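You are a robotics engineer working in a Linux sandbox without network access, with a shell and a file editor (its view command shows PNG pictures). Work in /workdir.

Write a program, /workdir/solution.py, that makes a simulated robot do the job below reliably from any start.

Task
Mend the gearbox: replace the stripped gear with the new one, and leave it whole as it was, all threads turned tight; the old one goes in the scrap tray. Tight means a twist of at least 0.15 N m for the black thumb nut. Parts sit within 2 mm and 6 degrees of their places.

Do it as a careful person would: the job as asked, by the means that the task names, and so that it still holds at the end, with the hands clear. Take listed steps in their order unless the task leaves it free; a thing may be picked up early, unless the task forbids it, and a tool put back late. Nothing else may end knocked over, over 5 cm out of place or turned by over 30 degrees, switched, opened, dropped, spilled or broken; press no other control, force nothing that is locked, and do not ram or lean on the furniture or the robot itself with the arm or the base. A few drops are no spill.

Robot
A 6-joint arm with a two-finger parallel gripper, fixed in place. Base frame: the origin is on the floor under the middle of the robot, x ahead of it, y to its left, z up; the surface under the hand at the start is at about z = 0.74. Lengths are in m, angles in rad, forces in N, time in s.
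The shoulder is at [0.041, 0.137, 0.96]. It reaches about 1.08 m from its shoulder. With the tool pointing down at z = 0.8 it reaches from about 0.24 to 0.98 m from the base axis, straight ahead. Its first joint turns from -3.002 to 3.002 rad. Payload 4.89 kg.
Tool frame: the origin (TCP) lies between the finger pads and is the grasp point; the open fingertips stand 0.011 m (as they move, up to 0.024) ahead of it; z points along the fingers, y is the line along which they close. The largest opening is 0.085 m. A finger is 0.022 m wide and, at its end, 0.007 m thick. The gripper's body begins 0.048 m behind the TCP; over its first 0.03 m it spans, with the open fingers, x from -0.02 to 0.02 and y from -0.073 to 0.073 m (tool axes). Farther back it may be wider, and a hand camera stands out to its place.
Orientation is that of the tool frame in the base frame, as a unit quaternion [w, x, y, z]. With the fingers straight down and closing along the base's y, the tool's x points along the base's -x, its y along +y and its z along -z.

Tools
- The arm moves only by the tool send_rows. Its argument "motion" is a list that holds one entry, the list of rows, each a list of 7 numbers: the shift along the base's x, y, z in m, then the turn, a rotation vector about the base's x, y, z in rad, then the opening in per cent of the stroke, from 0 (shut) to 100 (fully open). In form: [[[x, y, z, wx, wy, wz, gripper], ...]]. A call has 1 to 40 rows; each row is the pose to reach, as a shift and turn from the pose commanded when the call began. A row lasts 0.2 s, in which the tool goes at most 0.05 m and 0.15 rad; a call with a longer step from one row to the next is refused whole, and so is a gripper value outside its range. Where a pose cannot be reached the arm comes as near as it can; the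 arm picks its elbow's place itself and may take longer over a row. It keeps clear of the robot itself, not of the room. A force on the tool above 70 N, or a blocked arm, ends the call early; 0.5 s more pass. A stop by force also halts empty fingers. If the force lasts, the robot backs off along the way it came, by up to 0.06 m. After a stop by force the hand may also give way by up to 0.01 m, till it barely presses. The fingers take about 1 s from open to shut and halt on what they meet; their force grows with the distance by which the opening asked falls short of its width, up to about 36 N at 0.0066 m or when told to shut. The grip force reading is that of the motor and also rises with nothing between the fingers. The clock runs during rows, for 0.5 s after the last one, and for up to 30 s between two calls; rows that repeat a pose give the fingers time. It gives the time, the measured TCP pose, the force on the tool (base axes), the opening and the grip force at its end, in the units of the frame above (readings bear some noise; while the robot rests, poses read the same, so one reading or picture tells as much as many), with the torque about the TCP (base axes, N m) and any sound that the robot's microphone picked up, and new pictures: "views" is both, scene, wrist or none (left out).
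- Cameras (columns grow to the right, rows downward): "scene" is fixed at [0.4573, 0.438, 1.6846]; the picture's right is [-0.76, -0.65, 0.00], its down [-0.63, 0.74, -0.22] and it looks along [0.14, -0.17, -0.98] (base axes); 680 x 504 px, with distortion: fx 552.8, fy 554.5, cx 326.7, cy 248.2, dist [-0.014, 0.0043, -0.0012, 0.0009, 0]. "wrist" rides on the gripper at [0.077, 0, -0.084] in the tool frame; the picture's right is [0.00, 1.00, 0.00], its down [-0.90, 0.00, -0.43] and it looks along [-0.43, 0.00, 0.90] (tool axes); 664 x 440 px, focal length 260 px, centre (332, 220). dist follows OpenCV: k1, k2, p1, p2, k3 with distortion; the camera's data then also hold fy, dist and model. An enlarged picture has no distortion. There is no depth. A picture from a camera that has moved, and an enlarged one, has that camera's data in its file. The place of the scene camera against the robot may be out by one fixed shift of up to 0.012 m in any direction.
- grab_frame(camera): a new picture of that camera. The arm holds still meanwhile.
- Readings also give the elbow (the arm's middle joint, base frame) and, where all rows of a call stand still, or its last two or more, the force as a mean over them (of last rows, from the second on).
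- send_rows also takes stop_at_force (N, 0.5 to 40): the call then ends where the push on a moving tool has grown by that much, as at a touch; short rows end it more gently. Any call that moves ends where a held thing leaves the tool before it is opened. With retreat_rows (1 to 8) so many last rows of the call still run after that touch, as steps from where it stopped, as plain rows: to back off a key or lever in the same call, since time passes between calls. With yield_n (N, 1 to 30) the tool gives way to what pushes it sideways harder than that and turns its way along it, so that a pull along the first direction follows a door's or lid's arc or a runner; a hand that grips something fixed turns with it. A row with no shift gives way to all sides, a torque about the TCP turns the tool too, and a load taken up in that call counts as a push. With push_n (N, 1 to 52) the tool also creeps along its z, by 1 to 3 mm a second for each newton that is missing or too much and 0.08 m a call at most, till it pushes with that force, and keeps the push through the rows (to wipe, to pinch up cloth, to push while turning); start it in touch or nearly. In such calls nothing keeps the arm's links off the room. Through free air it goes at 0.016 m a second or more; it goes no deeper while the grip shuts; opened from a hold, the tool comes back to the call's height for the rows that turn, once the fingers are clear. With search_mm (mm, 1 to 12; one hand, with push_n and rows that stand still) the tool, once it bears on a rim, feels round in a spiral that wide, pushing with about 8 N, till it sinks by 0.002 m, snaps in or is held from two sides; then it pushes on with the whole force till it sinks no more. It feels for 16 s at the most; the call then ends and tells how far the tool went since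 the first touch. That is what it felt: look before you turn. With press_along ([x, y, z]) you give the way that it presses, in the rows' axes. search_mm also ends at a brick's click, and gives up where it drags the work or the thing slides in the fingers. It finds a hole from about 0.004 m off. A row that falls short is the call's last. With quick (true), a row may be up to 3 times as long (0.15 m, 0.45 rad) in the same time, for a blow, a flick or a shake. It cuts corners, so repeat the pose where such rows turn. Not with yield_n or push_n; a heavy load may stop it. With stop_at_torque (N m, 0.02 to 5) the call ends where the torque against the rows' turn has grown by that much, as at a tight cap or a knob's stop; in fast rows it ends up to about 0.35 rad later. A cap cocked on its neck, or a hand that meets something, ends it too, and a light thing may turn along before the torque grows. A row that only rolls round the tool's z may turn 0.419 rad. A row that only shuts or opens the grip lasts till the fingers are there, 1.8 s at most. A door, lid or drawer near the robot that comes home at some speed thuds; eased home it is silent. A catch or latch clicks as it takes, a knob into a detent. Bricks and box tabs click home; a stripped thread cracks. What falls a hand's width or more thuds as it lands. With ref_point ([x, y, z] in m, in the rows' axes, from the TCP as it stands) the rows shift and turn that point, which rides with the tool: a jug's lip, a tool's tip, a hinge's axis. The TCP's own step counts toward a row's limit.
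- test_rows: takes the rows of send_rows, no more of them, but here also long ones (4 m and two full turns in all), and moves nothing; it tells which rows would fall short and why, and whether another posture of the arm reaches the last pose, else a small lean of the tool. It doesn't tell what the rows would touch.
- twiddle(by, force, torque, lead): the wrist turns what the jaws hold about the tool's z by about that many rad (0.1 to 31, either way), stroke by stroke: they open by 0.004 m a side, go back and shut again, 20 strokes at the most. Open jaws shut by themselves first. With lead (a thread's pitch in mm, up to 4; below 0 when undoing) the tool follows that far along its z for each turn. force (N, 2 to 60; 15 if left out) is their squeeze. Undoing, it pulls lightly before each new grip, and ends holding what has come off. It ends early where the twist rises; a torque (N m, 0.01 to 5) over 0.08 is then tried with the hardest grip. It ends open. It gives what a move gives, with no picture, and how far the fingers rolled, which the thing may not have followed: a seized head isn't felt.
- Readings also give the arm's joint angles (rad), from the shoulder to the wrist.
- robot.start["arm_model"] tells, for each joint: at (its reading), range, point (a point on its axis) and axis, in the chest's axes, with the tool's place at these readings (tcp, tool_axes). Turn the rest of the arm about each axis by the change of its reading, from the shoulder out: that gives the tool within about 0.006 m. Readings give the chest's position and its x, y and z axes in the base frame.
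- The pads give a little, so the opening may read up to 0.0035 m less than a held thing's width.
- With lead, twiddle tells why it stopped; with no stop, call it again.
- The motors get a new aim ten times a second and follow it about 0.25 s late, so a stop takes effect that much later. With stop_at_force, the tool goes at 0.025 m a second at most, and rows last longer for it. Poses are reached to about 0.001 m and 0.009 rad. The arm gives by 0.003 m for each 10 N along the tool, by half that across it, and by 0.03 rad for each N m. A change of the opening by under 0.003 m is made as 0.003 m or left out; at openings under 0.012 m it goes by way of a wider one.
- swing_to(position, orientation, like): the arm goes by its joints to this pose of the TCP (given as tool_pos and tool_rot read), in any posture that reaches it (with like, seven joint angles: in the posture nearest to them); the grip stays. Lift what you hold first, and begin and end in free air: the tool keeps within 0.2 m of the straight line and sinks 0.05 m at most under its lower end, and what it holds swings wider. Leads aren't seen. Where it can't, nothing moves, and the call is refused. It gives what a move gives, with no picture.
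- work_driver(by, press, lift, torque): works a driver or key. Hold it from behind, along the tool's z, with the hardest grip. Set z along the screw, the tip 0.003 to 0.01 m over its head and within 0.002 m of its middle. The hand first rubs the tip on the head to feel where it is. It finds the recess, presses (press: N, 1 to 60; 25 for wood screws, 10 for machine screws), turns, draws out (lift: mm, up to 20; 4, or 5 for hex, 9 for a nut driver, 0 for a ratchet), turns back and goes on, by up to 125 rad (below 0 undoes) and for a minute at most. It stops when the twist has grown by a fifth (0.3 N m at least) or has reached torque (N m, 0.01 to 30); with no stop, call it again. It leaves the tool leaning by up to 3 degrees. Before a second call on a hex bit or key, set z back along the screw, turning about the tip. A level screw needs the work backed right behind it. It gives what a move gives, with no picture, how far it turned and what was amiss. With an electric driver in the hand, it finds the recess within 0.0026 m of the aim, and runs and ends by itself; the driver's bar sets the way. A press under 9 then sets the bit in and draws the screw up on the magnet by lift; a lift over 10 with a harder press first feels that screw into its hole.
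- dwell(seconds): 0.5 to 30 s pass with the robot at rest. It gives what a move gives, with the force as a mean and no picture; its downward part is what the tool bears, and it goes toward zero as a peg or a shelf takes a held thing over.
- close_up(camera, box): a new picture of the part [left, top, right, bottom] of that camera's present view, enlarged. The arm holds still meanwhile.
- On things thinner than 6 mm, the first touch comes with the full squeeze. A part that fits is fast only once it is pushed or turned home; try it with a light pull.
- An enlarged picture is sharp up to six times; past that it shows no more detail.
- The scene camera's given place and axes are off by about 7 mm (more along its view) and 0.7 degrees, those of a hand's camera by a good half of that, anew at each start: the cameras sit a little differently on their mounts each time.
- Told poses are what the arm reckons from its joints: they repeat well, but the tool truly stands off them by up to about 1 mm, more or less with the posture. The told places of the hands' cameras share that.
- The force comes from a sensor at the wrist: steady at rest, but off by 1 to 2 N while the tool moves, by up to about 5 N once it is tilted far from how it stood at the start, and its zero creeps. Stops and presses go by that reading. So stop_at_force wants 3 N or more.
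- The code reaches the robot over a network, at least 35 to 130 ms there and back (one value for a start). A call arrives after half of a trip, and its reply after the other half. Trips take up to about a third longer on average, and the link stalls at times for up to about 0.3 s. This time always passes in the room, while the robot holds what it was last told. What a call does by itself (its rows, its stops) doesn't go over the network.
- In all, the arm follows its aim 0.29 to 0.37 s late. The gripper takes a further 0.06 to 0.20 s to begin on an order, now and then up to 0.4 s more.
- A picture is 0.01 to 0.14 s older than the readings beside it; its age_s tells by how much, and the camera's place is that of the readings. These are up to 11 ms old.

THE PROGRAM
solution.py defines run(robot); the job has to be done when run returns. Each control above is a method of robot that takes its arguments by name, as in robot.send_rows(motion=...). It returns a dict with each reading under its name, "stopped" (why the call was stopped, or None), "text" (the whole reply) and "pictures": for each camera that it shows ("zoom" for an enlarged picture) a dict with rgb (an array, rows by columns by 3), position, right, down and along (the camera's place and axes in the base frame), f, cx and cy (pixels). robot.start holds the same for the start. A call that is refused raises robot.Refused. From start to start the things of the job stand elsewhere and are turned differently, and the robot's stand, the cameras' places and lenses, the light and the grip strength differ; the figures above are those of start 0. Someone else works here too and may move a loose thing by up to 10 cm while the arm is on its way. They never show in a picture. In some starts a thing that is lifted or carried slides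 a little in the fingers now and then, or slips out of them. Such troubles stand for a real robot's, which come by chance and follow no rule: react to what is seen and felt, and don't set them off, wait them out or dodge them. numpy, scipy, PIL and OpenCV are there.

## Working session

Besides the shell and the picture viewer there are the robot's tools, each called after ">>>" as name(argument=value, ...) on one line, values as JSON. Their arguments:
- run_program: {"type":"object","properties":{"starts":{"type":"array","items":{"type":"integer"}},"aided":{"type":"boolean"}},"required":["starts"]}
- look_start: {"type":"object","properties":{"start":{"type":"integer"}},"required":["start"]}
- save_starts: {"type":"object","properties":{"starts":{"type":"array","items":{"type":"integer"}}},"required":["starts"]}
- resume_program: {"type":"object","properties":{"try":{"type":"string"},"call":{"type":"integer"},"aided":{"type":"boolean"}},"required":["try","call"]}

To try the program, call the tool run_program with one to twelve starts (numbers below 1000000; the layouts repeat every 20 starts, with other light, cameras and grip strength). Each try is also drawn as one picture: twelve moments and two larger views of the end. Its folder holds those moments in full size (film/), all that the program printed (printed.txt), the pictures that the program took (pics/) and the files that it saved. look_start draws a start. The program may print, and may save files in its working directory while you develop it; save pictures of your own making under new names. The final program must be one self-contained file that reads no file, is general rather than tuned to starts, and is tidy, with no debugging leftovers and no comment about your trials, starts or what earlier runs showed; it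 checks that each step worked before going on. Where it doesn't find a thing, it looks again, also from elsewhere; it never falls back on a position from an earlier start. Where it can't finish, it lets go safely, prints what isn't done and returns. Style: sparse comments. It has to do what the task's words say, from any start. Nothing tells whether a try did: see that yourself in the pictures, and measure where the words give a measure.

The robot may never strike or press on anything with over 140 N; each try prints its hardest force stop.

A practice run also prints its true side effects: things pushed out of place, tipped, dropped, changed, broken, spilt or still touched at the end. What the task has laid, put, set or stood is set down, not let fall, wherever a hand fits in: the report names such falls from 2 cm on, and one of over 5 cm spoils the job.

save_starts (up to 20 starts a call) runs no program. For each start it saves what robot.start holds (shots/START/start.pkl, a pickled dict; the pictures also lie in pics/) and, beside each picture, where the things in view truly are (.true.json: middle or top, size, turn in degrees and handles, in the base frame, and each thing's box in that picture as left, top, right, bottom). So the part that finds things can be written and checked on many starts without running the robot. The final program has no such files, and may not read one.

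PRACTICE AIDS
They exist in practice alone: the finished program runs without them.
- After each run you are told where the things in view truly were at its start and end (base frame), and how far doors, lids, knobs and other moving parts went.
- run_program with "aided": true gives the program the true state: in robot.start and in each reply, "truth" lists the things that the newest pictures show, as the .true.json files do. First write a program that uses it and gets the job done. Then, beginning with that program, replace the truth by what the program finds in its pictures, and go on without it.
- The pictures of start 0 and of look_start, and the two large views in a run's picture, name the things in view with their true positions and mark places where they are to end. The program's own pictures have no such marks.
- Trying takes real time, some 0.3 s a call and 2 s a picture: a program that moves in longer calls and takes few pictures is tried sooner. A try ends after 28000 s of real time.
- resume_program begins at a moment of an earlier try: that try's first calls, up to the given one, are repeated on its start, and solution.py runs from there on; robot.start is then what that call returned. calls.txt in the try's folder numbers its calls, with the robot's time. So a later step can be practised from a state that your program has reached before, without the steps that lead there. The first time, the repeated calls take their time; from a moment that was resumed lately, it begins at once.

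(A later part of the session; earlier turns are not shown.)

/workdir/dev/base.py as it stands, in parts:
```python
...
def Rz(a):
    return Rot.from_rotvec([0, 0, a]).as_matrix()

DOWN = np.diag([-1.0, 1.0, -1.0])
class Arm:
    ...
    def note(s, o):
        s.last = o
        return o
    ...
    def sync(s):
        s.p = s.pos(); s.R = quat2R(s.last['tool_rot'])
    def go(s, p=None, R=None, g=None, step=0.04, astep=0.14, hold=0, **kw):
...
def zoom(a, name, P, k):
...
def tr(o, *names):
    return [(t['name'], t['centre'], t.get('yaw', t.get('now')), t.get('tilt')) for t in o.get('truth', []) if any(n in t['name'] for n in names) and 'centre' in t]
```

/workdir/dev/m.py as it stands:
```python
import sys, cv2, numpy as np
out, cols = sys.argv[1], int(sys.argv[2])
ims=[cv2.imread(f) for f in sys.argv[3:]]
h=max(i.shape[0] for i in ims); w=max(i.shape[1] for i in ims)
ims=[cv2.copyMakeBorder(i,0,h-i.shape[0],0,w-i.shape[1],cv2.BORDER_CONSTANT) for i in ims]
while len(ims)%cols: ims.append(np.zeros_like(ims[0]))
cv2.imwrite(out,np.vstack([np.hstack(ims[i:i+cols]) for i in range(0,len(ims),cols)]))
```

>>> resume_program(try="006_start0", call=66, aided=true)

```text
start 0: the program ran to its end; ended at 525 s after 48 calls; force stops 0; side effects: none; picture: runs/007_start0/film.png
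truly, at the start (base frame, m): new gear middle [0.605, 0.108, 0.757], turned -41.0 degrees; blue gear middle [0.667, 0.29, 0.806], turned -90.0 degrees; red drum gear middle [0.667, 0.253, 0.813], turned -90.0 degrees; top bar middle [0.667, 0.3, 0.824], turned -90.0 degrees; black thumb nut middle [0.667, 0.39, 0.834], turned -90.0 degrees; black thumb nut middle [0.667, 0.21, 0.834], turned -90.0 degrees; stripped gear middle [0.668, 0.326, 0.799], turned -90.0 degrees; scrap top [0.692, 0.545, 0.753], turned -90.0 degrees; motor pinion middle [0.667, 0.363, 0.794], turned to -0.0 degrees (shut 0.0, open 360.0); gearbox frame middle [0.667, 0.3, 0.793], turned -90.0 degrees; gearbox project board middle [0.682, 0.3, 0.75], turned -90.0 degrees
truly, at the end (base frame, m): new gear middle [0.605, 0.108, 0.757], turned -41.0 degrees; blue gear middle [0.76, 0.31, 0.757], turned -90.0 degrees; red drum gear middle [0.76, 0.22, 0.757], turned -90.0 degrees; top bar middle [0.572, 0.3, 0.76], turned -90.0 degrees; black thumb nut middle [0.551, 0.44, 0.756], turned -90.0 degrees; black thumb nut middle [0.55, 0.16, 0.756], turned -91.0 degrees; stripped gear middle [0.693, 0.545, 0.761], turned -90.0 degrees; scrap top [0.692, 0.545, 0.753], turned -90.0 degrees; gearbox frame middle [0.667, 0.3, 0.793], turned -90.0 degrees; gearbox project board middle [0.682, 0.3, 0.75], turned -90.0 degrees; motor pinion middle [0.667, 0.363, 0.794], turned to 0.0 degrees (shut 0.0, open 360.0); teal club t-shirt middle [0.669, -0.231, 0.772], its own corners (two of the hem, then the upper outer ends) [[0.665, -0.152, 0.741], [0.673, -0.224, 0.741], [0.571, -0.28, 0.741], [0.746, -0.176, 0.741]], the middle of its top edge [0.647, -0.315, 0.745], 20% lying open; green lead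 middle [0.939, -0.005, 0.743]; gearbox leaflet middle [0.95, 0.3, 0.873], turned -90.0 degrees; blue lead middle [0.885, -0.194, 0.743]
truly, parts that move: motor pinion turns from 0 (shut) to 360 (open) degrees: -0 at the start, -0 to -0 on the way, 0 at the end
red (469.9, [0.6673, 0.2529, 0.8252], [-0.4, 0.7, 0.7], 0.0553, 35.6, None, [])
[('red drum gear', [0.667, 0.253, 0.813], -90.0, 0), ('motor pinion', [0.667, 0.363, 0.794], 0.0, None)]
(472.9, [0.6669, 0.2528, 0.8751], [-0.6, 0.8, -0.3], 0.0553, 35.5, None, [])
[('red drum gear', [0.667, 0.253, 0.863], -90.0, 0), ('motor pinion', [0.667, 0.363, 0.794], 0.0, None)]
(477.7, [0.7605, 0.2192, 0.769], [-0.8, 0.4, 0.9], 0.0553, 35.6, "stopped in row 8: the force on the tool changed by as much as was asked; the commanded pose now lies on the row's line, as far along as the tool got", [])
[('red drum gear', [0.76, 0.22, 0.757], -90.0, 0)]
blue (485.4, [0.6669, 0.2903, 0.8295], [-0.3, 0.4, 0.6], 0.0224, 36.1, None, [])
[('blue gear', [0.667, 0.29, 0.806], -90.0, 0), ('motor pinion', [0.667, 0.363, 0.794], 0.0, None)]
(488.0, [0.6664, 0.2906, 0.8751], [-0.7, 0.4, -0.1], 0.0224, 35.2, None, [])
[('blue gear', [0.667, 0.29, 0.852], -90.0, 0), ('motor pinion', [0.667, 0.363, 0.794], 0.0, None)]
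(492.7, [0.7602, 0.3103, 0.7805], [-0.3, 0.7, 0.5], 0.0224, 35.5, "stopped in row 8: the force on the tool changed by as much as was asked; the commanded pose now lies on the row's line, as far along as the tool got", [])
[('blue gear', [0.76, 0.31, 0.757], -90.0, 0)]
stripped (500.3, [0.667, 0.3264, 0.8219], [-0.5, 0.5, 0.6], 0.0224, 36.1, None, [])
[('stripped gear', [0.669, 0.327, 0.799], -90.0, 0), ('motor pinion', [0.667, 0.363, 0.794], 0.0, None)]
(503.1, [0.6663, 0.3263, 0.8751], [-0.4, 1.0, 0.1], 0.0224, 35.6, None, [])
[('stripped gear', [0.668, 0.327, 0.852], -90.0, 0), ('motor pinion', [0.667, 0.363, 0.794], 0.0, None)]
(510.2, [0.6916, 0.5446, 0.7838], [-0.6, 0.7, 1.0], 0.0224, 35.9, "stopped in row 8: the force on the tool changed by as much as was asked; the commanded pose now lies on the row's line, as far along as the tool got", [])
[('stripped gear', [0.693, 0.545, 0.761], -90.0, 0)]
```

```bash
cd /workdir/runs/007*; head -4 printed.txt; tail -1 calls.txt; python3 ../../dev/m.py /tmp/m.png 3 red_up.png blue_up.png stripped_put.png bare1.png bare0.png bareside.png
```

```text
red (469.9, [0.6673, 0.2529, 0.8252], [-0.4, 0.7, 0.7], 0.0553, 35.6, None, [])
[('red drum gear', [0.667, 0.253, 0.813], -90.0, 0), ('motor pinion', [0.667, 0.363, 0.794], 0.0, None)]
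(472.9, [0.6669, 0.2528, 0.8751], [-0.6, 0.8, -0.3], 0.0553, 35.5, None, [])
[('red drum gear', [0.667, 0.253, 0.863], -90.0, 0), ('motor pinion', [0.667, 0.363, 0.794], 0.0, None)]
114 525.1 s close_up
```

View /tmp/m.png

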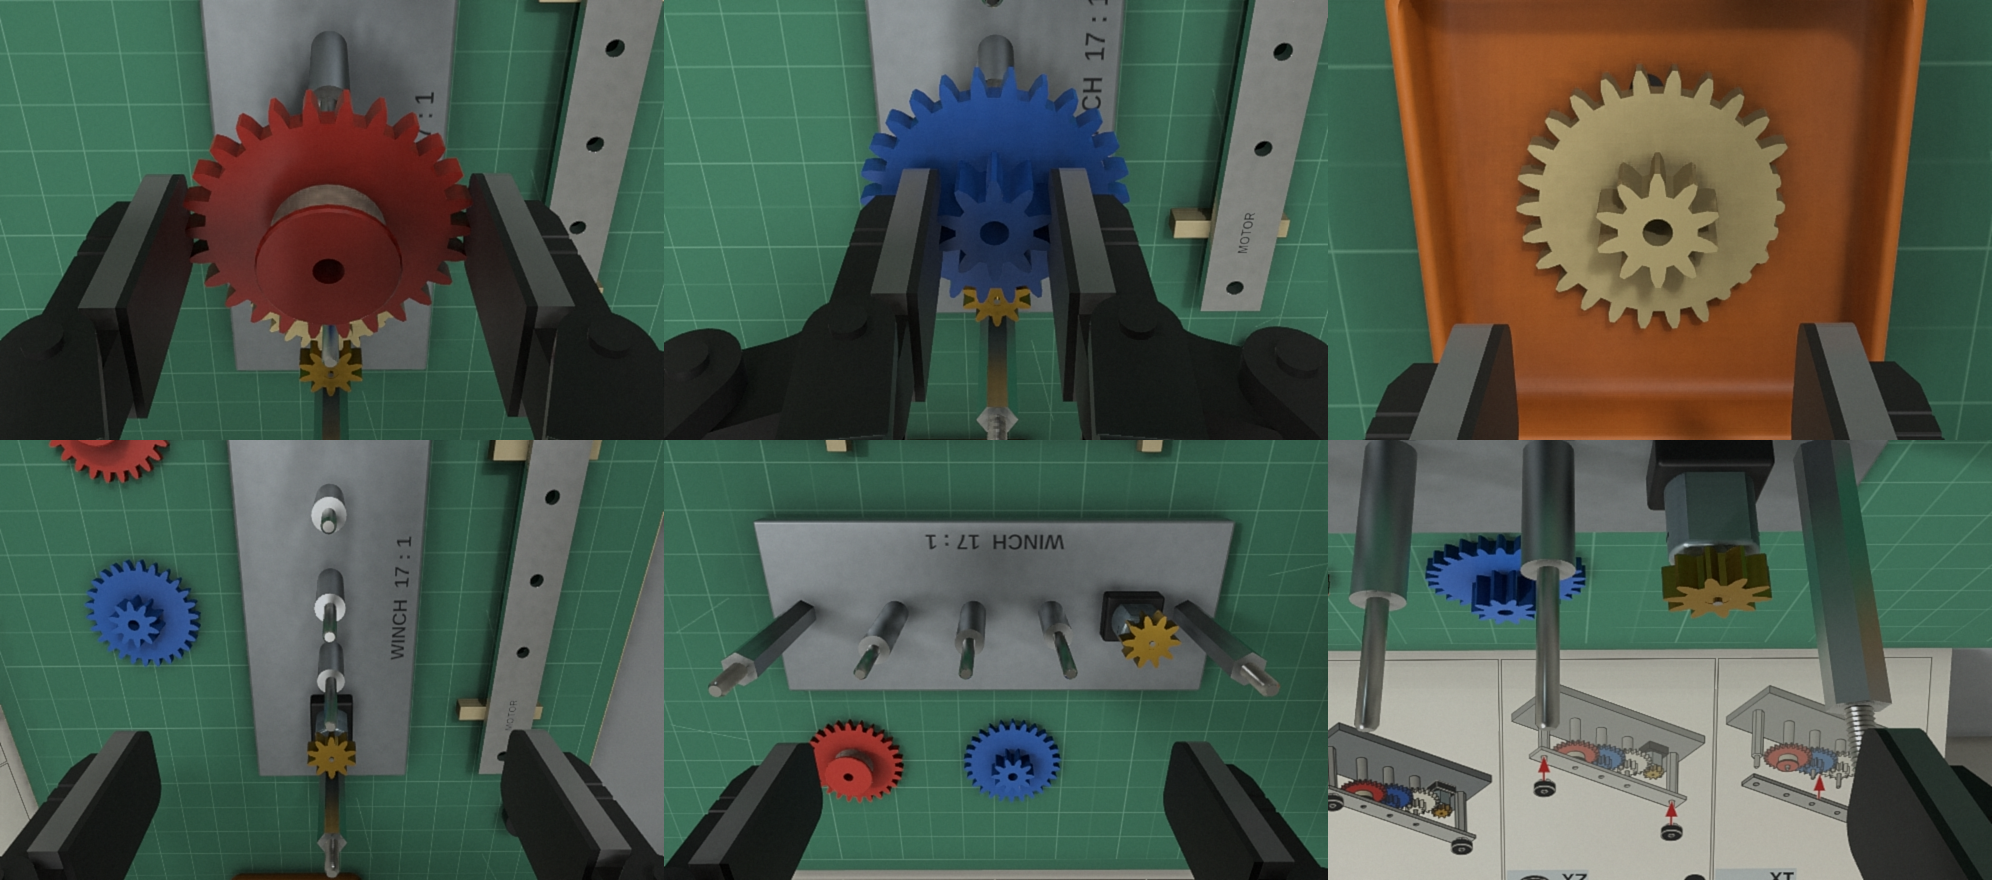

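```bash
cd /workdir; rm /tmp/m.png; cat >> dev/base.py <<'EOF'
def sh(o):
    ex = [l for l in o['text'].split('\n') if not l.startswith(('t:','tool_','contact','mean f','wrist_t','grip_','joint','elbow','chest','stopped in row'))]
    return (o['t'], o['tool_pos'], o['contact_force'], o['wrist_torque'], o['grip_width'], bool(o['stopped']), ex)
EOF
cat > dev/e6.py <<'EOF'
def run(robot):
    a = Arm(robot)
    Y = lambda d: Rz(np.radians(d)) @ DOWN
    W = Y(90)
    X = 0.667
    a.go([0.605, 0.108, 0.80], Y(139), g=45); a.go([0.605, 0.108, 0.7805], step=0.01)
    o = a.go(g=0); print(sh(o))
    a.go([0.605, 0.108, 0.875]); a.go([X, 0.3265, 0.875], W)
    z = zoom(a, 'new_up', [X, 0.3265, 0.855], 2.4); print(tr(z, 'new'))
    for dx, dy in [(0, 0), (0.8, 0), (1.4, 0), (-1.4, 0), (0, 1.0), (0, -1.0), (0, 1.8), (0, -1.8)]:
        p = np.array([X + dx / 1e3, 0.3265 + dy / 1e3, 0.0])
        a.go(p + [0, 0, 0.862], W)
        o = a.go(p + [0, 0, 0.848], step=0.002, stop_at_force=4); print(dx, dy, sh(o))
        a.go(a.p * [1, 1, 0] + [0, 0, 0.862], step=0.01)
    p = np.array([X + 0.0025, 0.3265 + 0.001, 0.0])
    a.go(p + [0, 0, 0.862], W)
    o = a.go(p + [0, 0, 0.848], step=0.002, stop_at_force=4); print('pre', sh(o))
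    o = a.note(robot.send_rows(motion=[[[0, 0, 0, 0, 0, 0, 0]] * 3], push_n=6, search_mm=4)); a.sync(); print('search', sh(o))
    z = zoom(a, 'searched', a.p - [0, 0, 0.02], 2.4); print(tr(z, 'new', 'pinion'))
    a.go([X, 0.3265, 0.835], W, step=0.005)
    for d in (0, 3, 7, 10, 14, 18):
        a.go([X, 0.3265, 0.832], Y(90 + d), step=0.005)
        o = a.go([X, 0.3265, 0.818], step=0.002, stop_at_force=4); print('mesh', d, sh(o))
        z = robot.grab_frame(camera='wrist'); print(tr(z, 'new', 'pinion'))
        a.go([X, 0.3265, 0.832], step=0.005)
EOF
cat dev/base.py dev/e6.py > solution.py
```

```text
(no output)
```

>>> resume_program(try="007_start0", call=114, aided=true)

```text
start 0: the program ran to its end; ended at 599 s after 59 calls; force stops 0; side effects: gb white is still touched; picture: runs/008_start0/film.png
truly, at the start (base frame, m): new gear middle [0.605, 0.108, 0.757], turned -41.0 degrees; blue gear middle [0.667, 0.29, 0.806], turned -90.0 degrees; red drum gear middle [0.667, 0.253, 0.813], turned -90.0 degrees; top bar middle [0.667, 0.3, 0.824], turned -90.0 degrees; black thumb nut middle [0.667, 0.39, 0.834], turned -90.0 degrees; black thumb nut middle [0.667, 0.21, 0.834], turned -90.0 degrees; stripped gear middle [0.668, 0.326, 0.799], turned -90.0 degrees; scrap top [0.692, 0.545, 0.753], turned -90.0 degrees; motor pinion middle [0.667, 0.363, 0.794], turned to -0.0 degrees (shut 0.0, open 360.0); gearbox frame middle [0.667, 0.3, 0.793], turned -90.0 degrees; gearbox project board middle [0.682, 0.3, 0.75], turned -90.0 degrees
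truly, at the end (base frame, m): new gear middle [0.667, 0.326, 0.809], turned -71.0 degrees; blue gear middle [0.76, 0.31, 0.757], turned -90.0 degrees; red drum gear middle [0.76, 0.22, 0.757], turned -90.0 degrees; top bar middle [0.572, 0.3, 0.76], turned -90.0 degrees; black thumb nut middle [0.551, 0.44, 0.756], turned -90.0 degrees; black thumb nut middle [0.55, 0.16, 0.756], turned -91.0 degrees; stripped gear middle [0.693, 0.545, 0.761], turned -90.0 degrees; scrap top [0.692, 0.545, 0.753], turned -90.0 degrees; motor pinion middle [0.667, 0.363, 0.794], turned to -15.5 degrees (shut 0.0, open 360.0); gearbox frame middle [0.667, 0.3, 0.793], turned -90.0 degrees; gearbox project board middle [0.682, 0.3, 0.75], turned -90.0 degrees; scrap tray middle [0.692, 0.545, 0.759], turned -90.0 degrees; gearbox leaflet middle [0.95, 0.3, 0.873], turned -90.0 degrees; green lead middle [0.939, -0.005, 0.743]
truly, parts that move: motor pinion turns from 0 (shut) to 360 (open) degrees: -0 at the start, -30.5 to -0 on the way, -15.5 at the end
(529.5, [0.6047, 0.1078, 0.7802], [-1.1, 0.7, 1.2], [-0.11, -0.18, 0.02], 0.0224, False, [])
[('new gear', [0.667, 0.327, 0.852], -89.0, 0)]
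0 0 (535.9, [0.6668, 0.3262, 0.8481], [-0.6, 0.2, 0.3], [-0.03, -0.1, 0.0], 0.0224, False, [])
0.8 0 (540.1, [0.6673, 0.3262, 0.8476], [-0.9, 1.0, 0.7], [-0.1, -0.1, 0.0], 0.0224, False, [])
1.4 0 (543.6, [0.6682, 0.3264, 0.8565], [-1.6, 0.9, 0.6], [-0.09, -0.14, 0.0], 0.0224, True, [])
-1.4 0 (547.2, [0.6663, 0.3264, 0.8552], [0.0, 0.3, 0.4], [-0.03, -0.19, 0.01], 0.0224, True, [])
0 1.0 (550.8, [0.6665, 0.3267, 0.8552], [-0.3, -0.1, -0.4], [-0.09, -0.16, 0.01], 0.0224, True, [])
0 -1.0 (554.7, [0.6671, 0.3264, 0.8484], [-0.6, 0.6, 0.4], [-0.07, -0.11, 0.01], 0.0224, False, [])
0 1.8 (558.3, [0.6672, 0.3292, 0.8571], [-0.4, 0.8, 1.0], [-0.12, -0.08, 0.02], 0.0224, True, [])
0 -1.8 (561.8, [0.6667, 0.3249, 0.8561], [-0.4, 2.8, 1.0], [-0.03, -0.13, -0.03], 0.0224, True, [])
pre (565.1, [0.6697, 0.3272, 0.857], [-0.5, 0.5, 1.1], [-0.08, -0.1, 0.01], 0.0224, True, [])
search (572.3, [0.6669, 0.3264, 0.8221], [-0.8, 1.1, 1.1], [-0.13, -0.14, 0.01], 0.0224, True, ['the tool went since the first touch: [-0.0027, -0.0008, -0.0349]'])
[('new gear', [0.667, 0.326, 0.799], -90.0, 0), ('motor pinion', [0.667, 0.363, 0.794], 0.0, None)]
mesh 0 (576.7, [0.6669, 0.3263, 0.8222], [-0.6, 0.7, 1.2], [-0.11, -0.08, 0.0], 0.0224, True, [])
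[('new gear', [0.667, 0.326, 0.799], -90.0, 0), ('motor pinion', [0.667, 0.363, 0.794], 0.0, None)]
mesh 3 (580.8, [0.6672, 0.3266, 0.8221], [-0.7, 0.8, 0.9], [-0.1, -0.12, 0.02], 0.0224, True, [])
[('new gear', [0.667, 0.327, 0.799], -87.0, 0), ('motor pinion', [0.667, 0.363, 0.794], -2.9, None)]
mesh 7 (585.0, [0.667, 0.3265, 0.8223], [-0.6, 0.7, 0.9], [-0.1, -0.09, 0.01], 0.0224, True, [])
[('new gear', [0.667, 0.327, 0.799], -83.0, 0), ('motor pinion', [0.667, 0.363, 0.794], -13.3, None)]
mesh 10 (589.2, [0.667, 0.3265, 0.822], [-1.0, 0.6, 1.0], [-0.07, -0.13, 0.0], 0.0224, True, [])
[('new gear', [0.667, 0.326, 0.799], -79.0, 0), ('motor pinion', [0.667, 0.363, 0.794], -21.7, None)]
mesh 14 (593.6, [0.6671, 0.3266, 0.8221], [-0.8, 0.4, 1.3], [-0.06, -0.14, 0.02], 0.0224, True, [])
[('new gear', [0.667, 0.326, 0.799], -76.0, 0), ('motor pinion', [0.667, 0.363, 0.794], -30.3, None)]
mesh 18 (597.8, [0.6671, 0.3264, 0.822], [-0.4, 1.1, 1.2], [-0.14, -0.07, -0.01], 0.0224, True, [])
[('new gear', [0.667, 0.326, 0.799], -71.0, 1), ('motor pinion', [0.667, 0.363, 0.794], -15.5, None)]
```

```bash
cd /workdir/runs/008*; head -12 printed.txt; tail -1 calls.txt
```

```text
(529.5, [0.6047, 0.1078, 0.7802], [-1.1, 0.7, 1.2], [-0.11, -0.18, 0.02], 0.0224, False, [])
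[('new gear', [0.667, 0.327, 0.852], -89.0, 0)]
0 0 (535.9, [0.6668, 0.3262, 0.8481], [-0.6, 0.2, 0.3], [-0.03, -0.1, 0.0], 0.0224, False, [])
0.8 0 (540.1, [0.6673, 0.3262, 0.8476], [-0.9, 1.0, 0.7], [-0.1, -0.1, 0.0], 0.0224, False, [])
1.4 0 (543.6, [0.6682, 0.3264, 0.8565], [-1.6, 0.9, 0.6], [-0.09, -0.14, 0.0], 0.0224, True, [])
-1.4 0 (547.2, [0.6663, 0.3264, 0.8552], [0.0, 0.3, 0.4], [-0.03, -0.19, 0.01], 0.0224, True, [])
0 1.0 (550.8, [0.6665, 0.3267, 0.8552], [-0.3, -0.1, -0.4], [-0.09, -0.16, 0.01], 0.0224, True, [])
0 -1.0 (554.7, [0.6671, 0.3264, 0.8484], [-0.6, 0.6, 0.4], [-0.07, -0.11, 0.01], 0.0224, False, [])
0 1.8 (558.3, [0.6672, 0.3292, 0.8571], [-0.4, 0.8, 1.0], [-0.12, -0.08, 0.02], 0.0224, True, [])
0 -1.8 (561.8, [0.6667, 0.3249, 0.8561], [-0.4, 2.8, 1.0], [-0.03, -0.13, -0.03], 0.0224, True, [])
pre (565.1, [0.6697, 0.3272, 0.857], [-0.5, 0.5, 1.1], [-0.08, -0.1, 0.01], 0.0224, True, [])
search (572.3, [0.6669, 0.3264, 0.8221], [-0.8, 1.1, 1.1], [-0.13, -0.14, 0.01], 0.0224, True, ['the tool went since the first touch: [-0.0027, -0.0008, -0.0349]'])
173 599.1 s send_rows
```

```bash
cd /workdir; cat > dev/e7.py <<'EOF'
def run(robot):
    a = Arm(robot); a.g = 0
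    Y = lambda d: Rz(np.radians(d)) @ DOWN
    W = Y(90)
    X = 0.667
    o = a.go([X, 0.3265, 0.818], step=0.002, stop_at_force=4)
    a.go(g=45); a.go([X, 0.3265, 0.89], W)
    def put(name, src, zs, g, y, zt):
        a.go([*src, 0.89], W, g=g); a.go([*src, zs + 0.02]); a.go([*src, zs], step=0.01); a.go(g=0)
        a.go([*src, 0.875]); a.go([X, y, 0.875])
        o = a.go([X, y, zt - 0.004], step=0.004, stop_at_force=4); print(name, sh(o))
        if o['tool_pos'][2] > zt + 0.0015:
            o = a.note(robot.send_rows(motion=[[[0, 0, 0, 0, 0, 0, 0]] * 3], push_n=6, search_mm=3)); a.sync(); print('search', sh(o))
        a.go(g=g); a.go([X, y, 0.89], W)
        print(tr(robot.grab_frame(camera='wrist'), 'gear', 'pinion', 'bar'))
    put('blue', (0.76, 0.31), 0.7805, 45, 0.29, 0.8295)
    put('red', (0.76, 0.22), 0.7695, 82, 0.2535, 0.8255)
    put('bar', (0.572, 0.3), 0.777, 50, 0.3, 0.841)
    zoom(a, 'barset', [X, 0.3, 0.827], 2)
    src = (0.5505, 0.44)
    a.go([*src, 0.89], Y(180), g=50); a.go([*src, 0.79]); a.go([*src, 0.7755], step=0.01); o = a.go(g=0); print(sh(o))
    a.go([*src, 0.88]); a.go([X, 0.39, 0.88])
    o = a.go([X, 0.39, 0.853], step=0.002, stop_at_force=4); print('nut', sh(o))
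    o = a.note(robot.send_rows(motion=[[[0, 0, 0, 0, 0, 0, 0]] * 3], push_n=4, search_mm=3)); a.sync(); print('search', sh(o))
    print(tr(robot.grab_frame(camera='wrist'), 'nut'))
    for k in range(9):
        rows = [[0, 0, -0.0009 * i / 13, 0, 0, -0.42 * i, 0] for i in range(1, 14)]
        o = a.note(robot.send_rows(motion=[rows], quick=True, stop_at_torque=0.1)); print('turn', sh(o), o['joint angles'][6], o['stopped'])
        print(tr(robot.grab_frame(camera='wrist'), 'nut'))
        if o['stopped']: break
        rows = [[0, 0, 0, 0, 0, 0, 42]] + [[0, 0, 0, 0, 0, 0.42 * i, 42] for i in range(1, 14)] + [[0, 0, 0, 0, 0, 0.42 * 13, 42], [0, 0, 0, 0, 0, 0.42 * 13, 0]]
        o = a.note(robot.send_rows(motion=[rows], quick=True)); print('back', sh(o), o['joint angles'][6])
    o = robot.twiddle(by=6, force=30, torque=0.25, lead=1.0); print(o['text'])
    print(tr(robot.grab_frame(camera='wrist'), 'nut'))
EOF
cat dev/base.py dev/e7.py > solution.py
```

```text
(no output)
```

>>> resume_program(try="008_start0", call=173, aided=true)

```text
start 0: the program ran to its end; ended at 771 s after 68 calls; force stops 0; side effects: none; picture: runs/009_start0/film.png
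truly, at the start (base frame, m): new gear middle [0.605, 0.108, 0.757], turned -41.0 degrees; blue gear middle [0.667, 0.29, 0.806], turned -90.0 degrees; red drum gear middle [0.667, 0.253, 0.813], turned -90.0 degrees; top bar middle [0.667, 0.3, 0.824], turned -90.0 degrees; black thumb nut middle [0.667, 0.39, 0.834], turned -90.0 degrees; black thumb nut middle [0.667, 0.21, 0.834], turned -90.0 degrees; stripped gear middle [0.668, 0.326, 0.799], turned -90.0 degrees; scrap top [0.692, 0.545, 0.753], turned -90.0 degrees; motor pinion middle [0.667, 0.363, 0.794], turned to -0.0 degrees (shut 0.0, open 360.0); gearbox frame middle [0.667, 0.3, 0.793], turned -90.0 degrees; gearbox project board middle [0.682, 0.3, 0.75], turned -90.0 degrees
truly, at the end (base frame, m): new gear middle [0.662, 0.327, 0.799], turned -69.0 degrees; blue gear middle [0.663, 0.291, 0.812], turned -88.0 degrees; red drum gear middle [0.664, 0.254, 0.814], turned -88.0 degrees; top bar middle [0.662, 0.301, 0.825], turned -88.0 degrees; black thumb nut middle [0.66, 0.39, 0.834], turned -78.0 degrees; black thumb nut middle [0.55, 0.16, 0.756], turned -91.0 degrees; stripped gear middle [0.693, 0.545, 0.761], turned -90.0 degrees; scrap top [0.692, 0.545, 0.753], turned -90.0 degrees; motor pinion middle [0.66, 0.363, 0.794], turned to -15.5 degrees (shut 0.0, open 360.0); gearbox frame middle [0.663, 0.301, 0.793], turned -88.0 degrees; gearbox project board middle [0.682, 0.3, 0.75], turned -90.0 degrees; scrap tray middle [0.692, 0.545, 0.759], turned -90.0 degrees; gearbox leaflet middle [0.95, 0.3, 0.873], turned -90.0 degrees; red plug middle [0.713, 0.774, 0.746], turned -90.0 degrees; red lead middle [0.604, 0.8, 0.743]
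truly, parts that move: motor pinion turns from 0 (shut) to 360 (open) degrees: -0 at the start, -30.5 to -0 on the way, -15.5 at the end
 -2.765
turn (713.1, [0.6596, 0.3915, 0.8554], [1.5, 5.2, 1.0], [-0.06, -0.15, 0.02], 0.024, False, []) 2.7 None
[('black thumb nut', [0.66, 0.391, 0.838], 9.0, 0), ('black thumb nut', [0.55, 0.16, 0.756], -91.0, 0)]
back (718.2, [0.6597, 0.3912, 0.8555], [-0.1, 4.0, 0.6], [-0.04, -0.09, 0.01], 0.0245, False, []) -2.766
turn (721.5, [0.6594, 0.3914, 0.8547], [1.1, 5.3, 3.5], [-0.04, -0.16, 0.0], 0.0245, False, []) 2.702 None
[('black thumb nut', [0.66, 0.391, 0.837], 55.0, 0), ('black thumb nut', [0.55, 0.16, 0.756], -91.0, 0)]
back (727.0, [0.6591, 0.3913, 0.8543], [-1.8, 3.5, 0.7], [-0.01, -0.09, 0.0], 0.0248, False, []) -2.763
turn (730.3, [0.659, 0.3908, 0.8532], [-1.3, 3.4, 0.8], [-0.13, -0.07, 0.0], 0.0248, False, []) 2.693 None
[('black thumb nut', [0.66, 0.391, 0.836], 102.0, 0), ('black thumb nut', [0.55, 0.16, 0.756], -91.0, 0)]
back (735.2, [0.659, 0.3909, 0.8534], [-0.3, 3.6, 0.8], [0.0, -0.11, -0.01], 0.0245, False, []) -2.766
turn (738.4, [0.6593, 0.3911, 0.8527], [0.5, 5.8, 0.7], [-0.12, -0.04, 0.01], 0.024, False, []) 2.7 None
[('black thumb nut', [0.66, 0.391, 0.836], 153.0, 0), ('black thumb nut', [0.55, 0.16, 0.756], -91.0, 0)]
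back (744.0, [0.6596, 0.3912, 0.8522], [-0.5, 3.7, 1.4], [-0.06, -0.11, 0.0], 0.0245, False, []) -2.765
turn (747.4, [0.6592, 0.3911, 0.8515], [0.0, 5.6, 0.3], [-0.06, -0.08, 0.0], 0.0245, False, []) 2.702 None
[('black thumb nut', [0.66, 0.39, 0.835], -161.0, 0), ('black thumb nut', [0.55, 0.16, 0.756], -91.0, 0)]
back (752.7, [0.6595, 0.3911, 0.852], [-0.5, 3.0, 0.6], [0.0, -0.13, 0.0], 0.0248, False, []) -2.765
turn (755.6, [0.659, 0.3905, 0.8516], [0.8, 0.1, 1.5], [-0.11, -0.02, -0.1], 0.0248, True, []) 1.333 stopped in row 11: the torque grew by the amount asked; the commanded pose is now the measured one
[('black thumb nut', [0.66, 0.39, 0.834], -34.0, 0), ('black thumb nut', [0.55, 0.16, 0.756], -91.0, 0)]
t: 771.1
tool_pos: [0.6588, 0.3908, 0.8515]
tool_rot: [0.002, 0.443, 0.896, 0.005]
contact_force: [-0.9, 0.3, 0.5]
mean force: [-0.66, 0.74, 0.58]
wrist_torque: [-0.05, -0.14, -0.01]
grip_width: 0.0372
grip_force: 0.0
joint angles: [0.387, 0.668, 0.0, 1.44, 2.119, 1.566, 1.306]
elbow: [0.3011, 0.1061, 1.293]
chest position: [-0.0001, 0.0, 0.9601]
chest axes: [[1.0, 0.0, 0.0], [0.0, 1.0, 0.0], [0.0, 0.0, 1.0]]
fingers rolled: 0.803
strokes: 2
stopped: the twist at the wrist rose to the torque asked for
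[('black thumb nut', [0.66, 0.39, 0.834], -78.0, 0), ('black thumb nut', [0.55, 0.16, 0.756], -91.0, 0)]
```

```bash
cd /workdir/runs/009*; head -30 printed.txt | cut -c1-400; tail -1 calls.txt
```

```text
blue (614.0, [0.667, 0.29, 0.8378], [-0.5, 0.3, 0.8], [-0.04, -0.08, 0.0], 0.0224, True, [])
search (624.3, [0.6674, 0.2894, 0.8361], [-1.2, -0.3, 1.1], [-0.08, -0.1, -0.01], 0.0224, True, ['the tool went since the first touch: [0.0003, -0.0006, -0.0005]'])
[('new gear', [0.667, 0.326, 0.799], -71.0, 1), ('blue gear', [0.667, 0.289, 0.813], -90.0, 4), ('red drum gear', [0.76, 0.22, 0.757], -90.0, 0), ('top bar', [0.572, 0.3, 0.76], -90.0, 0), ('stripped gear', [0.694, 0.545, 0.761], -90.0, 0), ('motor pinion', [0.667, 0.362, 0.794], -15.5, None), ('gearbox frame', [0.667, 0.299, 0.793], -90.0, 0), ('gearbox project board', [0.682, 0.3, 0.75], -90.0, 
red (637.6, [0.667, 0.2536, 0.8445], [-0.4, 0.4, 0.3], [-0.09, -0.08, -0.01], 0.0553, True, [])
search (643.6, [0.6676, 0.2536, 0.8276], [-0.2, 0.9, 1.2], [-0.17, -0.07, -0.02], 0.0553, True, ['the tool went since the first touch: [0.0001, 0.0002, -0.0008]'])
[('new gear', [0.667, 0.326, 0.799], -71.0, 3), ('blue gear', [0.667, 0.289, 0.813], -90.0, 4), ('red drum gear', [0.667, 0.253, 0.815], -90.0, 4), ('top bar', [0.572, 0.3, 0.76], -90.0, 0), ('stripped gear', [0.694, 0.545, 0.761], -90.0, 0), ('gearbox frame', [0.667, 0.299, 0.793], -90.0, 0), ('motor pinion', [0.667, 0.362, 0.794], -15.5, None), ('gearbox project board', [0.682, 0.3, 0.75], -90.0
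bar (656.5, [0.6673, 0.3005, 0.8427], [-1.1, 0.5, 0.0], [-0.12, -0.18, -0.02], 0.024, True, [])
search (673.7, [0.664, 0.2996, 0.8419], [9.7, -3.6, 5.6], [-0.1, -0.23, -0.43], 0.024, False, ['the tool went since the first touch: [-0.0034, -0.0011, -0.0004]'])
[('new gear', [0.664, 0.325, 0.799], -69.0, 3), ('blue gear', [0.665, 0.288, 0.813], -88.0, 4), ('red drum gear', [0.667, 0.252, 0.815], -88.0, 4), ('top bar', [0.664, 0.299, 0.826], -88.0, 1), ('stripped gear', [0.693, 0.545, 0.761], -90.0, 0), ('motor pinion', [0.663, 0.361, 0.794], -15.5, None), ('gearbox frame', [0.665, 0.298, 0.793], -88.0, 0), ('gearbox project board', [0.682, 0.3, 0.75], -9
(683.8, [0.547, 0.4415, 0.7732], [-0.5, 1.1, 1.5], [-0.13, -0.1, -0.01], 0.0248, False, [])
nut (689.0, [0.6629, 0.3918, 0.8619], [-0.2, 1.0, 0.9], [-0.13, -0.05, -0.01], 0.0248, True, [])
search (699.0, [0.6589, 0.39, 0.857], [0.0, 1.0, 1.0], [-0.17, -0.05, -0.03], 0.0248, True, ['the tool went since the first touch: [-0.0039, -0.0018, -0.005]'])
[('black thumb nut', [0.663, 0.389, 0.84], -89.0, 0), ('black thumb nut', [0.55, 0.16, 0.756], -91.0, 0)]
turn (703.3, [0.6572, 0.389, 0.8558], [-4.7, -3.6, 1.9], [-0.12, 0.05, 0.02], 0.0248, False, []) 2.704 None
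[('black thumb nut', [0.66, 0.391, 0.839], -42.0, 0), ('black thumb nut', [0.55, 0.16, 0.756], -91.0, 0)]
back (708.3, [0.6597, 0.3913, 0.8564], [1.4, 6.4, 0.6], [-0.11, -0.16, -0.03], 0.0245, False, []) -2.765
turn (713.1, [0.6596, 0.3915, 0.8554], [1.5, 5.2, 1.0], [-0.06, -0.15, 0.02], 0.024, False, []) 2.7 None
[('black thumb nut', [0.66, 0.391, 0.838], 9.0, 0), ('black thumb nut', [0.55, 0.16, 0.756], -91.0, 0)]
back (718.2, [0.6597, 0.3912, 0.8555], [-0.1, 4.0, 0.6], [-0.04, -0.09, 0.01], 0.0245, False, []) -2.766
turn (721.5, [0.6594, 0.3914, 0.8547], [1.1, 5.3, 3.5], [-0.04, -0.16, 0.0], 0.0245, False, []) 2.702 None
[('black thumb nut', [0.66, 0.391, 0.837], 55.0, 0), ('black thumb nut', [0.55, 0.16, 0.756], -91.0, 0)]
back (727.0, [0.6591, 0.3913, 0.8543], [-1.8, 3.5, 0.7], [-0.01, -0.09, 0.0], 0.0248, False, []) -2.763
turn (730.3, [0.659, 0.3908, 0.8532], [-1.3, 3.4, 0.8], [-0.13, -0.07, 0.0], 0.0248, False, []) 2.693 None
[('black thumb nut', [0.66, 0.391, 0.836], 102.0, 0), ('black thumb nut', [0.55, 0.16, 0.756], -91.0, 0)]
back (735.2, [0.659, 0.3909, 0.8534], [-0.3, 3.6, 0.8], [0.0, -0.11, -0.01], 0.0245, False, []) -2.766
turn (738.4, [0.6593, 0.3911, 0.8527], [0.5, 5.8, 0.7], [-0.12, -0.04, 0.01], 0.024, False, []) 2.7 None
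[('black thumb nut', [0.66, 0.391, 0.836], 153.0, 0), ('black thumb nut', [0.55, 0.16, 0.756], -91.0, 0)]
back (744.0, [0.6596, 0.3912, 0.8522], [-0.5, 3.7, 1.4], [-0.06, -0.11, 0.0], 0.0245, False, []) -2.765
turn (747.4, [0.6592, 0.3911, 0.8515], [0.0, 5.6, 0.3], [-0.06, -0.08, 0.0], 0.0245, False, []) 2.702 None
[('black thumb nut', [0.66, 0.39, 0.835], -161.0, 0), ('black thumb nut', [0.55, 0.16, 0.756], -91.0, 0)]
241 771.2 s grab_frame
```

```bash
cd /workdir; cat > dev/e8.py <<'EOF'
import time
def run(robot):
    print('wall', time.time())
    a = Arm(robot)
    Y = lambda d: Rz(d) @ DOWN
    X, y = 0.667, 0.39
    def rows(r, **kw):
        return a.note(robot.send_rows(motion=[[[float(v) for v in q] for q in r]], **kw))
    def nut(): return tr(robot.grab_frame(camera='wrist'), 'nut', 'frame')
    a.go([X, y, 0.9], Y(-2.4), g=45); a.go([X, y, 0.8535], step=0.01)
    o = a.go(hold=3); print('zero', o.get('mean force'), o['wrist_torque'])
    o = a.go(g=0); print(sh(o))
    for i in range(8):
        o = rows([[0, 0, 0, 0, 0, 0.1, 0]]); print('loosen', o['wrist_torque'][2], end='; ')
    print()
    first = True
    for k in range(9):
        n = 11 if first else 13
        o = rows([[0, 0, 0.0009 * i / n, 0, 0, 0.43 * i, 0] for i in range(1, n + 1)], quick=True); print('turn', k, sh(o), o['joint angles'][6])
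        first = False
        if k >= 4:
            o = rows([[0, 0, 0.001, 0, 0, 0, 0], [0, 0, 0.002, 0, 0, 0, 0], [0, 0, 0.003, 0, 0, 0, 0]] + [[0, 0, 0.003, 0, 0, 0, 0]] * 3); print('  pull', o['tool_pos'], o['mean force'], nut())
            off = o['mean force'][2] > -1.0
            if off: break
            rows([[0, 0, -0.003, 0, 0, 0, 0]])
        rows([[0, 0, 0, 0, 0, 0, 42]] + [[0, 0, 0, 0, 0, -0.43 * i, 42] for i in range(1, 14)] + [[0, 0, 0, 0, 0, -0.43 * 13, 42], [0, 0, 0, 0, 0, -0.43 * 13, 0]], quick=True)
    o = rows([[0, 0, 0.004 * i, 0, 0, 0, 0] for i in range(1, 5)]); print(sh(o), nut())
    o = rows([[0, 0, -0.002 * i, 0, 0, 0, 0] for i in range(1, 13)], stop_at_force=4); print('down', sh(o), nut())
    o = rows([[0, 0, 0, 0, 0, 0, 42]]); print(nut())
    o = rows([[0, 0, 0, 0, 0, 0, 0]]); print(sh(o))
    for k in range(9):
        o = rows([[0, 0, -0.0009 * i / 13 - (0.0005 if k == 0 else 0), 0, 0, -0.43 * i, 0] for i in range(1, 14)], quick=True, stop_at_torque=0.08); print('on', k, sh(o), o['joint angles'][6], nut()[:1])
        back = (o['joint angles'][6] + 2.8)
        rows([[0, 0, 0, 0, 0, 0, 42]] + [[0, 0, 0, 0, 0, back * i / 13, 42] for i in range(1, 14)] + [[0, 0, 0, 0, 0, back, 42], [0, 0, 0, 0, 0, back, 0]], quick=True)
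        if o['stopped']: break
    print(nut())
    for i in range(25):
        o = rows([[0, 0, 0, 0, 0, -0.12, 0]]); print('tight', o['wrist_torque'][2], sh(o)[-1], tr(o, 'frame') if i % 6 == 0 else '', end='; ')
    print(nut())
    print('wall', time.time())
EOF
cat dev/base.py dev/e8.py > solution.py
```

```text
(no output)
```

>>> run_program(starts=[0,20], aided=true)

```text
start 0: the program ran to its end; ended at 162 s after 88 calls; force stops 0; side effects: gb nut0 is still touched; picture: runs/010_start0/film.png
truly, at the start (base frame, m): new gear middle [0.605, 0.108, 0.757], turned -41.0 degrees; blue gear middle [0.667, 0.29, 0.806], turned -90.0 degrees; red drum gear middle [0.667, 0.253, 0.813], turned -90.0 degrees; top bar middle [0.667, 0.3, 0.824], turned -90.0 degrees; black thumb nut middle [0.667, 0.39, 0.834], turned -90.0 degrees; black thumb nut middle [0.667, 0.21, 0.834], turned -90.0 degrees; stripped gear middle [0.668, 0.326, 0.799], turned -90.0 degrees; scrap top [0.692, 0.545, 0.753], turned -90.0 degrees; motor pinion middle [0.667, 0.363, 0.794], turned to -0.0 degrees (shut 0.0, open 360.0); gearbox frame middle [0.667, 0.3, 0.793], turned -90.0 degrees; gearbox project board middle [0.682, 0.3, 0.75], turned -90.0 degrees
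truly, at the end (base frame, m): new gear middle [0.605, 0.108, 0.757], turned -41.0 degrees; blue gear middle [0.667, 0.29, 0.806], turned -91.0 degrees; red drum gear middle [0.667, 0.253, 0.813], turned -91.0 degrees; top bar middle [0.667, 0.3, 0.824], turned -91.0 degrees; black thumb nut middle [0.668, 0.39, 0.834], turned -53.0 degrees; stripped gear middle [0.669, 0.326, 0.799], turned -91.0 degrees; scrap top [0.692, 0.545, 0.753], turned -90.0 degrees; motor pinion middle [0.668, 0.363, 0.794], turned to 0.0 degrees (shut 0.0, open 360.0); gearbox frame middle [0.667, 0.3, 0.794], turned -91.0 degrees; gearbox project board middle [0.682, 0.3, 0.75], turned -90.0 degrees; scrap tray middle [0.692, 0.545, 0.759], turned -90.0 degrees; gearbox leaflet middle [0.95, 0.3, 0.873], turned -90.0 degrees; red plug middle [0.713, 0.774, 0.746], turned -90.0 degrees; red lead middle [0.604, 0.8, 0.743]
truly, parts that move: motor pinion turns from 0 (shut) to 360 (open) degrees: -0 at the start, -0 to -0 on the way, 0 at the end
2], 0.0245, True, []) [('black thumb nut', [0.667, 0.39, 0.84], -9.0, 0), ('black thumb nut', [0.667, 0.21, 0.834], -90.0, 0), ('gearbox frame', [0.667, 0.3, 0.793], -90.0, 0)]
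[('black thumb nut', [0.667, 0.39, 0.84], -9.0, 0), ('black thumb nut', [0.667, 0.21, 0.834], -90.0, 0), ('gearbox frame', [0.667, 0.3, 0.793], -90.0, 0)]
(80.0, [0.6667, 0.3901, 0.8597], [-0.2, 0.3, 1.0], [-0.07, -0.05, 0.0], 0.0245, False, [])
on 0 (84.4, [0.6667, 0.39, 0.8588], [0.1, 0.4, 3.9], [-0.02, -0.04, 0.04], 0.0245, False, []) 2.847 [('black thumb nut', [0.667, 0.39, 0.839], 32.0, 0)]
on 1 (93.4, [0.6666, 0.39, 0.8579], [-0.7, 1.1, 0.5], [-0.11, -0.09, 0.02], 0.0245, False, []) 2.787 [('black thumb nut', [0.667, 0.39, 0.838], 73.0, 0)]
on 2 (101.5, [0.6666, 0.3901, 0.8565], [-0.2, 0.5, 0.2], [-0.03, -0.01, 0.03], 0.024, False, []) 2.791 [('black thumb nut', [0.667, 0.39, 0.837], 113.0, 0)]
on 3 (110.1, [0.6668, 0.3901, 0.8558], [0.3, 0.3, 0.5], [-0.03, 0.04, 0.03], 0.024, False, []) 2.791 [('black thumb nut', [0.667, 0.39, 0.836], 152.0, 0)]
on 4 (118.3, [0.6665, 0.3902, 0.8549], [-0.5, 0.1, 0.3], [0.01, -0.05, 0.06], 0.024, False, []) 2.791 [('black thumb nut', [0.667, 0.39, 0.835], -170.0, 0)]
on 5 (126.3, [0.6668, 0.3902, 0.8539], [0.2, 0.4, 0.5], [0.0, -0.01, 0.03], 0.0245, False, []) 2.789 [('black thumb nut', [0.667, 0.39, 0.835], -130.0, 0)]
on 6 (134.1, [0.6671, 0.3905, 0.8524], [-0.3, 0.6, 0.4], [-0.11, -0.1, -0.21], 0.0236, True, []) 1.578 [('black thumb nut', [0.667, 0.39, 0.834], -33.0, 0)]
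[('black thumb nut', [0.667, 0.39, 0.834], -32.0, 0), ('black thumb nut', [0.667, 0.21, 0.834], -90.0, 0), ('gearbox frame', [0.667, 0.3, 0.793], -90.0, 0)]
tight 0.33 [] [('gearbox frame', [0.667, 0.3, 0.793], -90.0, 0)]; tight 0.4 [] ; tight 0.45 [] ; tight 0.22 [] ; tight 0.23 [] ; tight 0.03 [] ; tight 0.03 [] [('gearbox frame', [0.667, 0.3, 0.794], -90.0, 0)]; tight 0.37 [] ; tight 0.44 [] ; tight 0.3 [] ; tight 0.19 [] ; tight 0.07 [] ; tight 0.22 [] [('gearbox frame', [0.667, 0.3, 0.794], -90.0, 0)]; tight 0.48 [] ; tight 0.37 [] ; tight 0.2 [] ; tight 0.14 [] ; tight 0.06 [] ; tight 0.41 [] [('gearbox frame', [0.667, 0.299, 0.794], -90.0, 0)]; tight 0.37 [] ; tight 0.25 [] ; tight 0.15 [] ; tight -0.02 [] ; tight 0.22 [] ; tight 0.42 [] [('gearbox frame', [0.667, 0.3, 0.793], -91.0, 0)]; [('black thumb nut', [0.668, 0.39, 0.834], -53.0, 0), ('black thumb nut', [0.667, 0.21, 0.834], -91.0, 0), ('gearbox frame', [0.667, 0.3, 0.793], -91.0, 0)]
wall 1798175022.7581947

start 20: the program ran to its end; ended at 164 s after 88 calls; force stops 0; side effects: gb nut0 is still touched; picture: runs/010_start20/film.png
truly, at the start (base frame, m): new gear middle [0.605, 0.108, 0.757], turned -41.0 degrees; blue gear middle [0.667, 0.29, 0.806], turned -90.0 degrees; red drum gear middle [0.667, 0.254, 0.813], turned -90.0 degrees; top bar middle [0.667, 0.3, 0.824], turned -90.0 degrees; black thumb nut middle [0.667, 0.39, 0.834], turned -90.0 degrees; black thumb nut middle [0.667, 0.21, 0.834], turned -90.0 degrees; stripped gear middle [0.668, 0.327, 0.799], turned -90.0 degrees; scrap top [0.692, 0.545, 0.753], turned -90.0 degrees; gearbox frame middle [0.667, 0.3, 0.793], turned -90.0 degrees; motor pinion middle [0.667, 0.363, 0.794], turned to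 -0.0 degrees (shut 0.0, open 360.0); gearbox project board middle [0.682, 0.3, 0.75], turned -90.0 degrees
truly, at the end (base frame, m): new gear middle [0.605, 0.108, 0.757], turned -41.0 degrees; blue gear middle [0.667, 0.29, 0.806], turned -90.0 degrees; red drum gear middle [0.667, 0.254, 0.813], turned -90.0 degrees; top bar middle [0.667, 0.3, 0.824], turned -90.0 degrees; black thumb nut middle [0.667, 0.39, 0.834], turned -55.0 degrees; stripped gear middle [0.669, 0.327, 0.799], turned -90.0 degrees; scrap top [0.692, 0.545, 0.753], turned -90.0 degrees; motor pinion middle [0.667, 0.363, 0.794], turned to 0.0 degrees (shut 0.0, open 360.0); gearbox frame middle [0.667, 0.3, 0.793], turned -90.0 degrees; gearbox project board middle [0.682, 0.3, 0.75], turned -90.0 degrees; scrap tray middle [0.692, 0.545, 0.759], turned -90.0 degrees; gearbox leaflet middle [0.95, 0.3, 0.873], turned -90.0 degrees; red plug middle [0.712, 0.774, 0.746], turned -90.0 degrees; red lead middle [0.603, 0.8, 0.743]
truly, parts that move: motor pinion turns from 0 (shut) to 360 (open) degrees: -0 at the start, -0 to -0 on the way, 0 at the end
rue, []) [('black thumb nut', [0.666, 0.39, 0.84], -11.0, 0), ('black thumb nut', [0.667, 0.21, 0.834], -90.0, 0), ('gearbox frame', [0.667, 0.3, 0.793], -90.0, 0)]
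[('black thumb nut', [0.666, 0.39, 0.84], -11.0, 0), ('black thumb nut', [0.667, 0.21, 0.834], -90.0, 0), ('gearbox frame', [0.667, 0.3, 0.793], -90.0, 0)]
(82.5, [0.6666, 0.3903, 0.8601], [-0.6, 0.0, 0.0], [0.0, -0.1, 0.01], 0.0248, False, [])
on 0 (85.8, [0.6665, 0.3903, 0.8592], [-1.6, -0.1, -0.2], [0.09, -0.22, 0.04], 0.0248, False, []) 2.841 [('black thumb nut', [0.666, 0.39, 0.839], 29.0, 0)]
on 1 (94.3, [0.6668, 0.3903, 0.8581], [-0.7, -0.6, -0.1], [0.08, -0.08, 0.01], 0.0244, False, []) 2.793 [('black thumb nut', [0.666, 0.39, 0.838], 70.0, 0)]
on 2 (102.4, [0.6669, 0.3904, 0.8573], [-0.6, -0.5, -0.8], [0.04, -0.1, 0.05], 0.024, False, []) 2.789 [('black thumb nut', [0.666, 0.39, 0.837], 110.0, 0)]
on 3 (110.5, [0.667, 0.3904, 0.8559], [0.1, -0.5, 0.1], [0.06, -0.04, 0.03], 0.0236, False, []) 2.791 [('black thumb nut', [0.666, 0.39, 0.836], 150.0, 0)]
on 4 (118.6, [0.6665, 0.3899, 0.8551], [-1.2, -0.1, -0.3], [0.2, -0.06, 0.02], 0.024, False, []) 2.789 [('black thumb nut', [0.666, 0.39, 0.835], -171.0, 0)]
on 5 (126.7, [0.6668, 0.3905, 0.8545], [-1.3, -0.7, -0.6], [0.08, -0.16, 0.04], 0.0244, False, []) 2.791 [('black thumb nut', [0.666, 0.39, 0.835], -131.0, 0)]
on 6 (134.3, [0.6667, 0.3903, 0.8531], [0.1, 0.3, -1.0], [-0.04, -0.03, -0.17], 0.0236, True, []) 1.552 [('black thumb nut', [0.666, 0.39, 0.834], -30.0, 0)]
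[('black thumb nut', [0.666, 0.39, 0.834], -29.0, 0), ('black thumb nut', [0.667, 0.21, 0.834], -90.0, 0), ('gearbox frame', [0.667, 0.3, 0.793], -90.0, 0)]
tight 0.27 [] [('gearbox frame', [0.667, 0.3, 0.793], -90.0, 0)]; tight 0.35 [] ; tight 0.47 [] ; tight 0.45 [] ; tight 0.32 [] ; tight 0.12 [] ; tight 0.14 [] [('gearbox frame', [0.667, 0.3, 0.793], -90.0, 0)]; tight 0.22 [] ; tight 0.53 [] ; tight 0.42 [] ; tight 0.3 [] ; tight 0.19 [] ; tight 0.09 [] [('gearbox frame', [0.667, 0.3, 0.793], -90.0, 0)]; tight 0.35 [] ; tight 0.41 [] ; tight 0.31 [] ; tight 0.21 [] ; tight 0.14 [] ; tight 0.31 [] [('gearbox frame', [0.667, 0.3, 0.793], -90.0, 0)]; tight 0.46 [] ; tight 0.36 [] ; tight 0.26 [] ; tight 0.11 [] ; tight 0.16 [] ; tight 0.48 [] [('gearbox frame', [0.667, 0.3, 0.793], -90.0, 0)]; [('black thumb nut', [0.667, 0.39, 0.834], -55.0, 0), ('black thumb nut', [0.667, 0.21, 0.834], -90.0, 0), ('gearbox frame', [0.667, 0.3, 0.793], -90.0, 0)]
wall 1798175030.0969641
```

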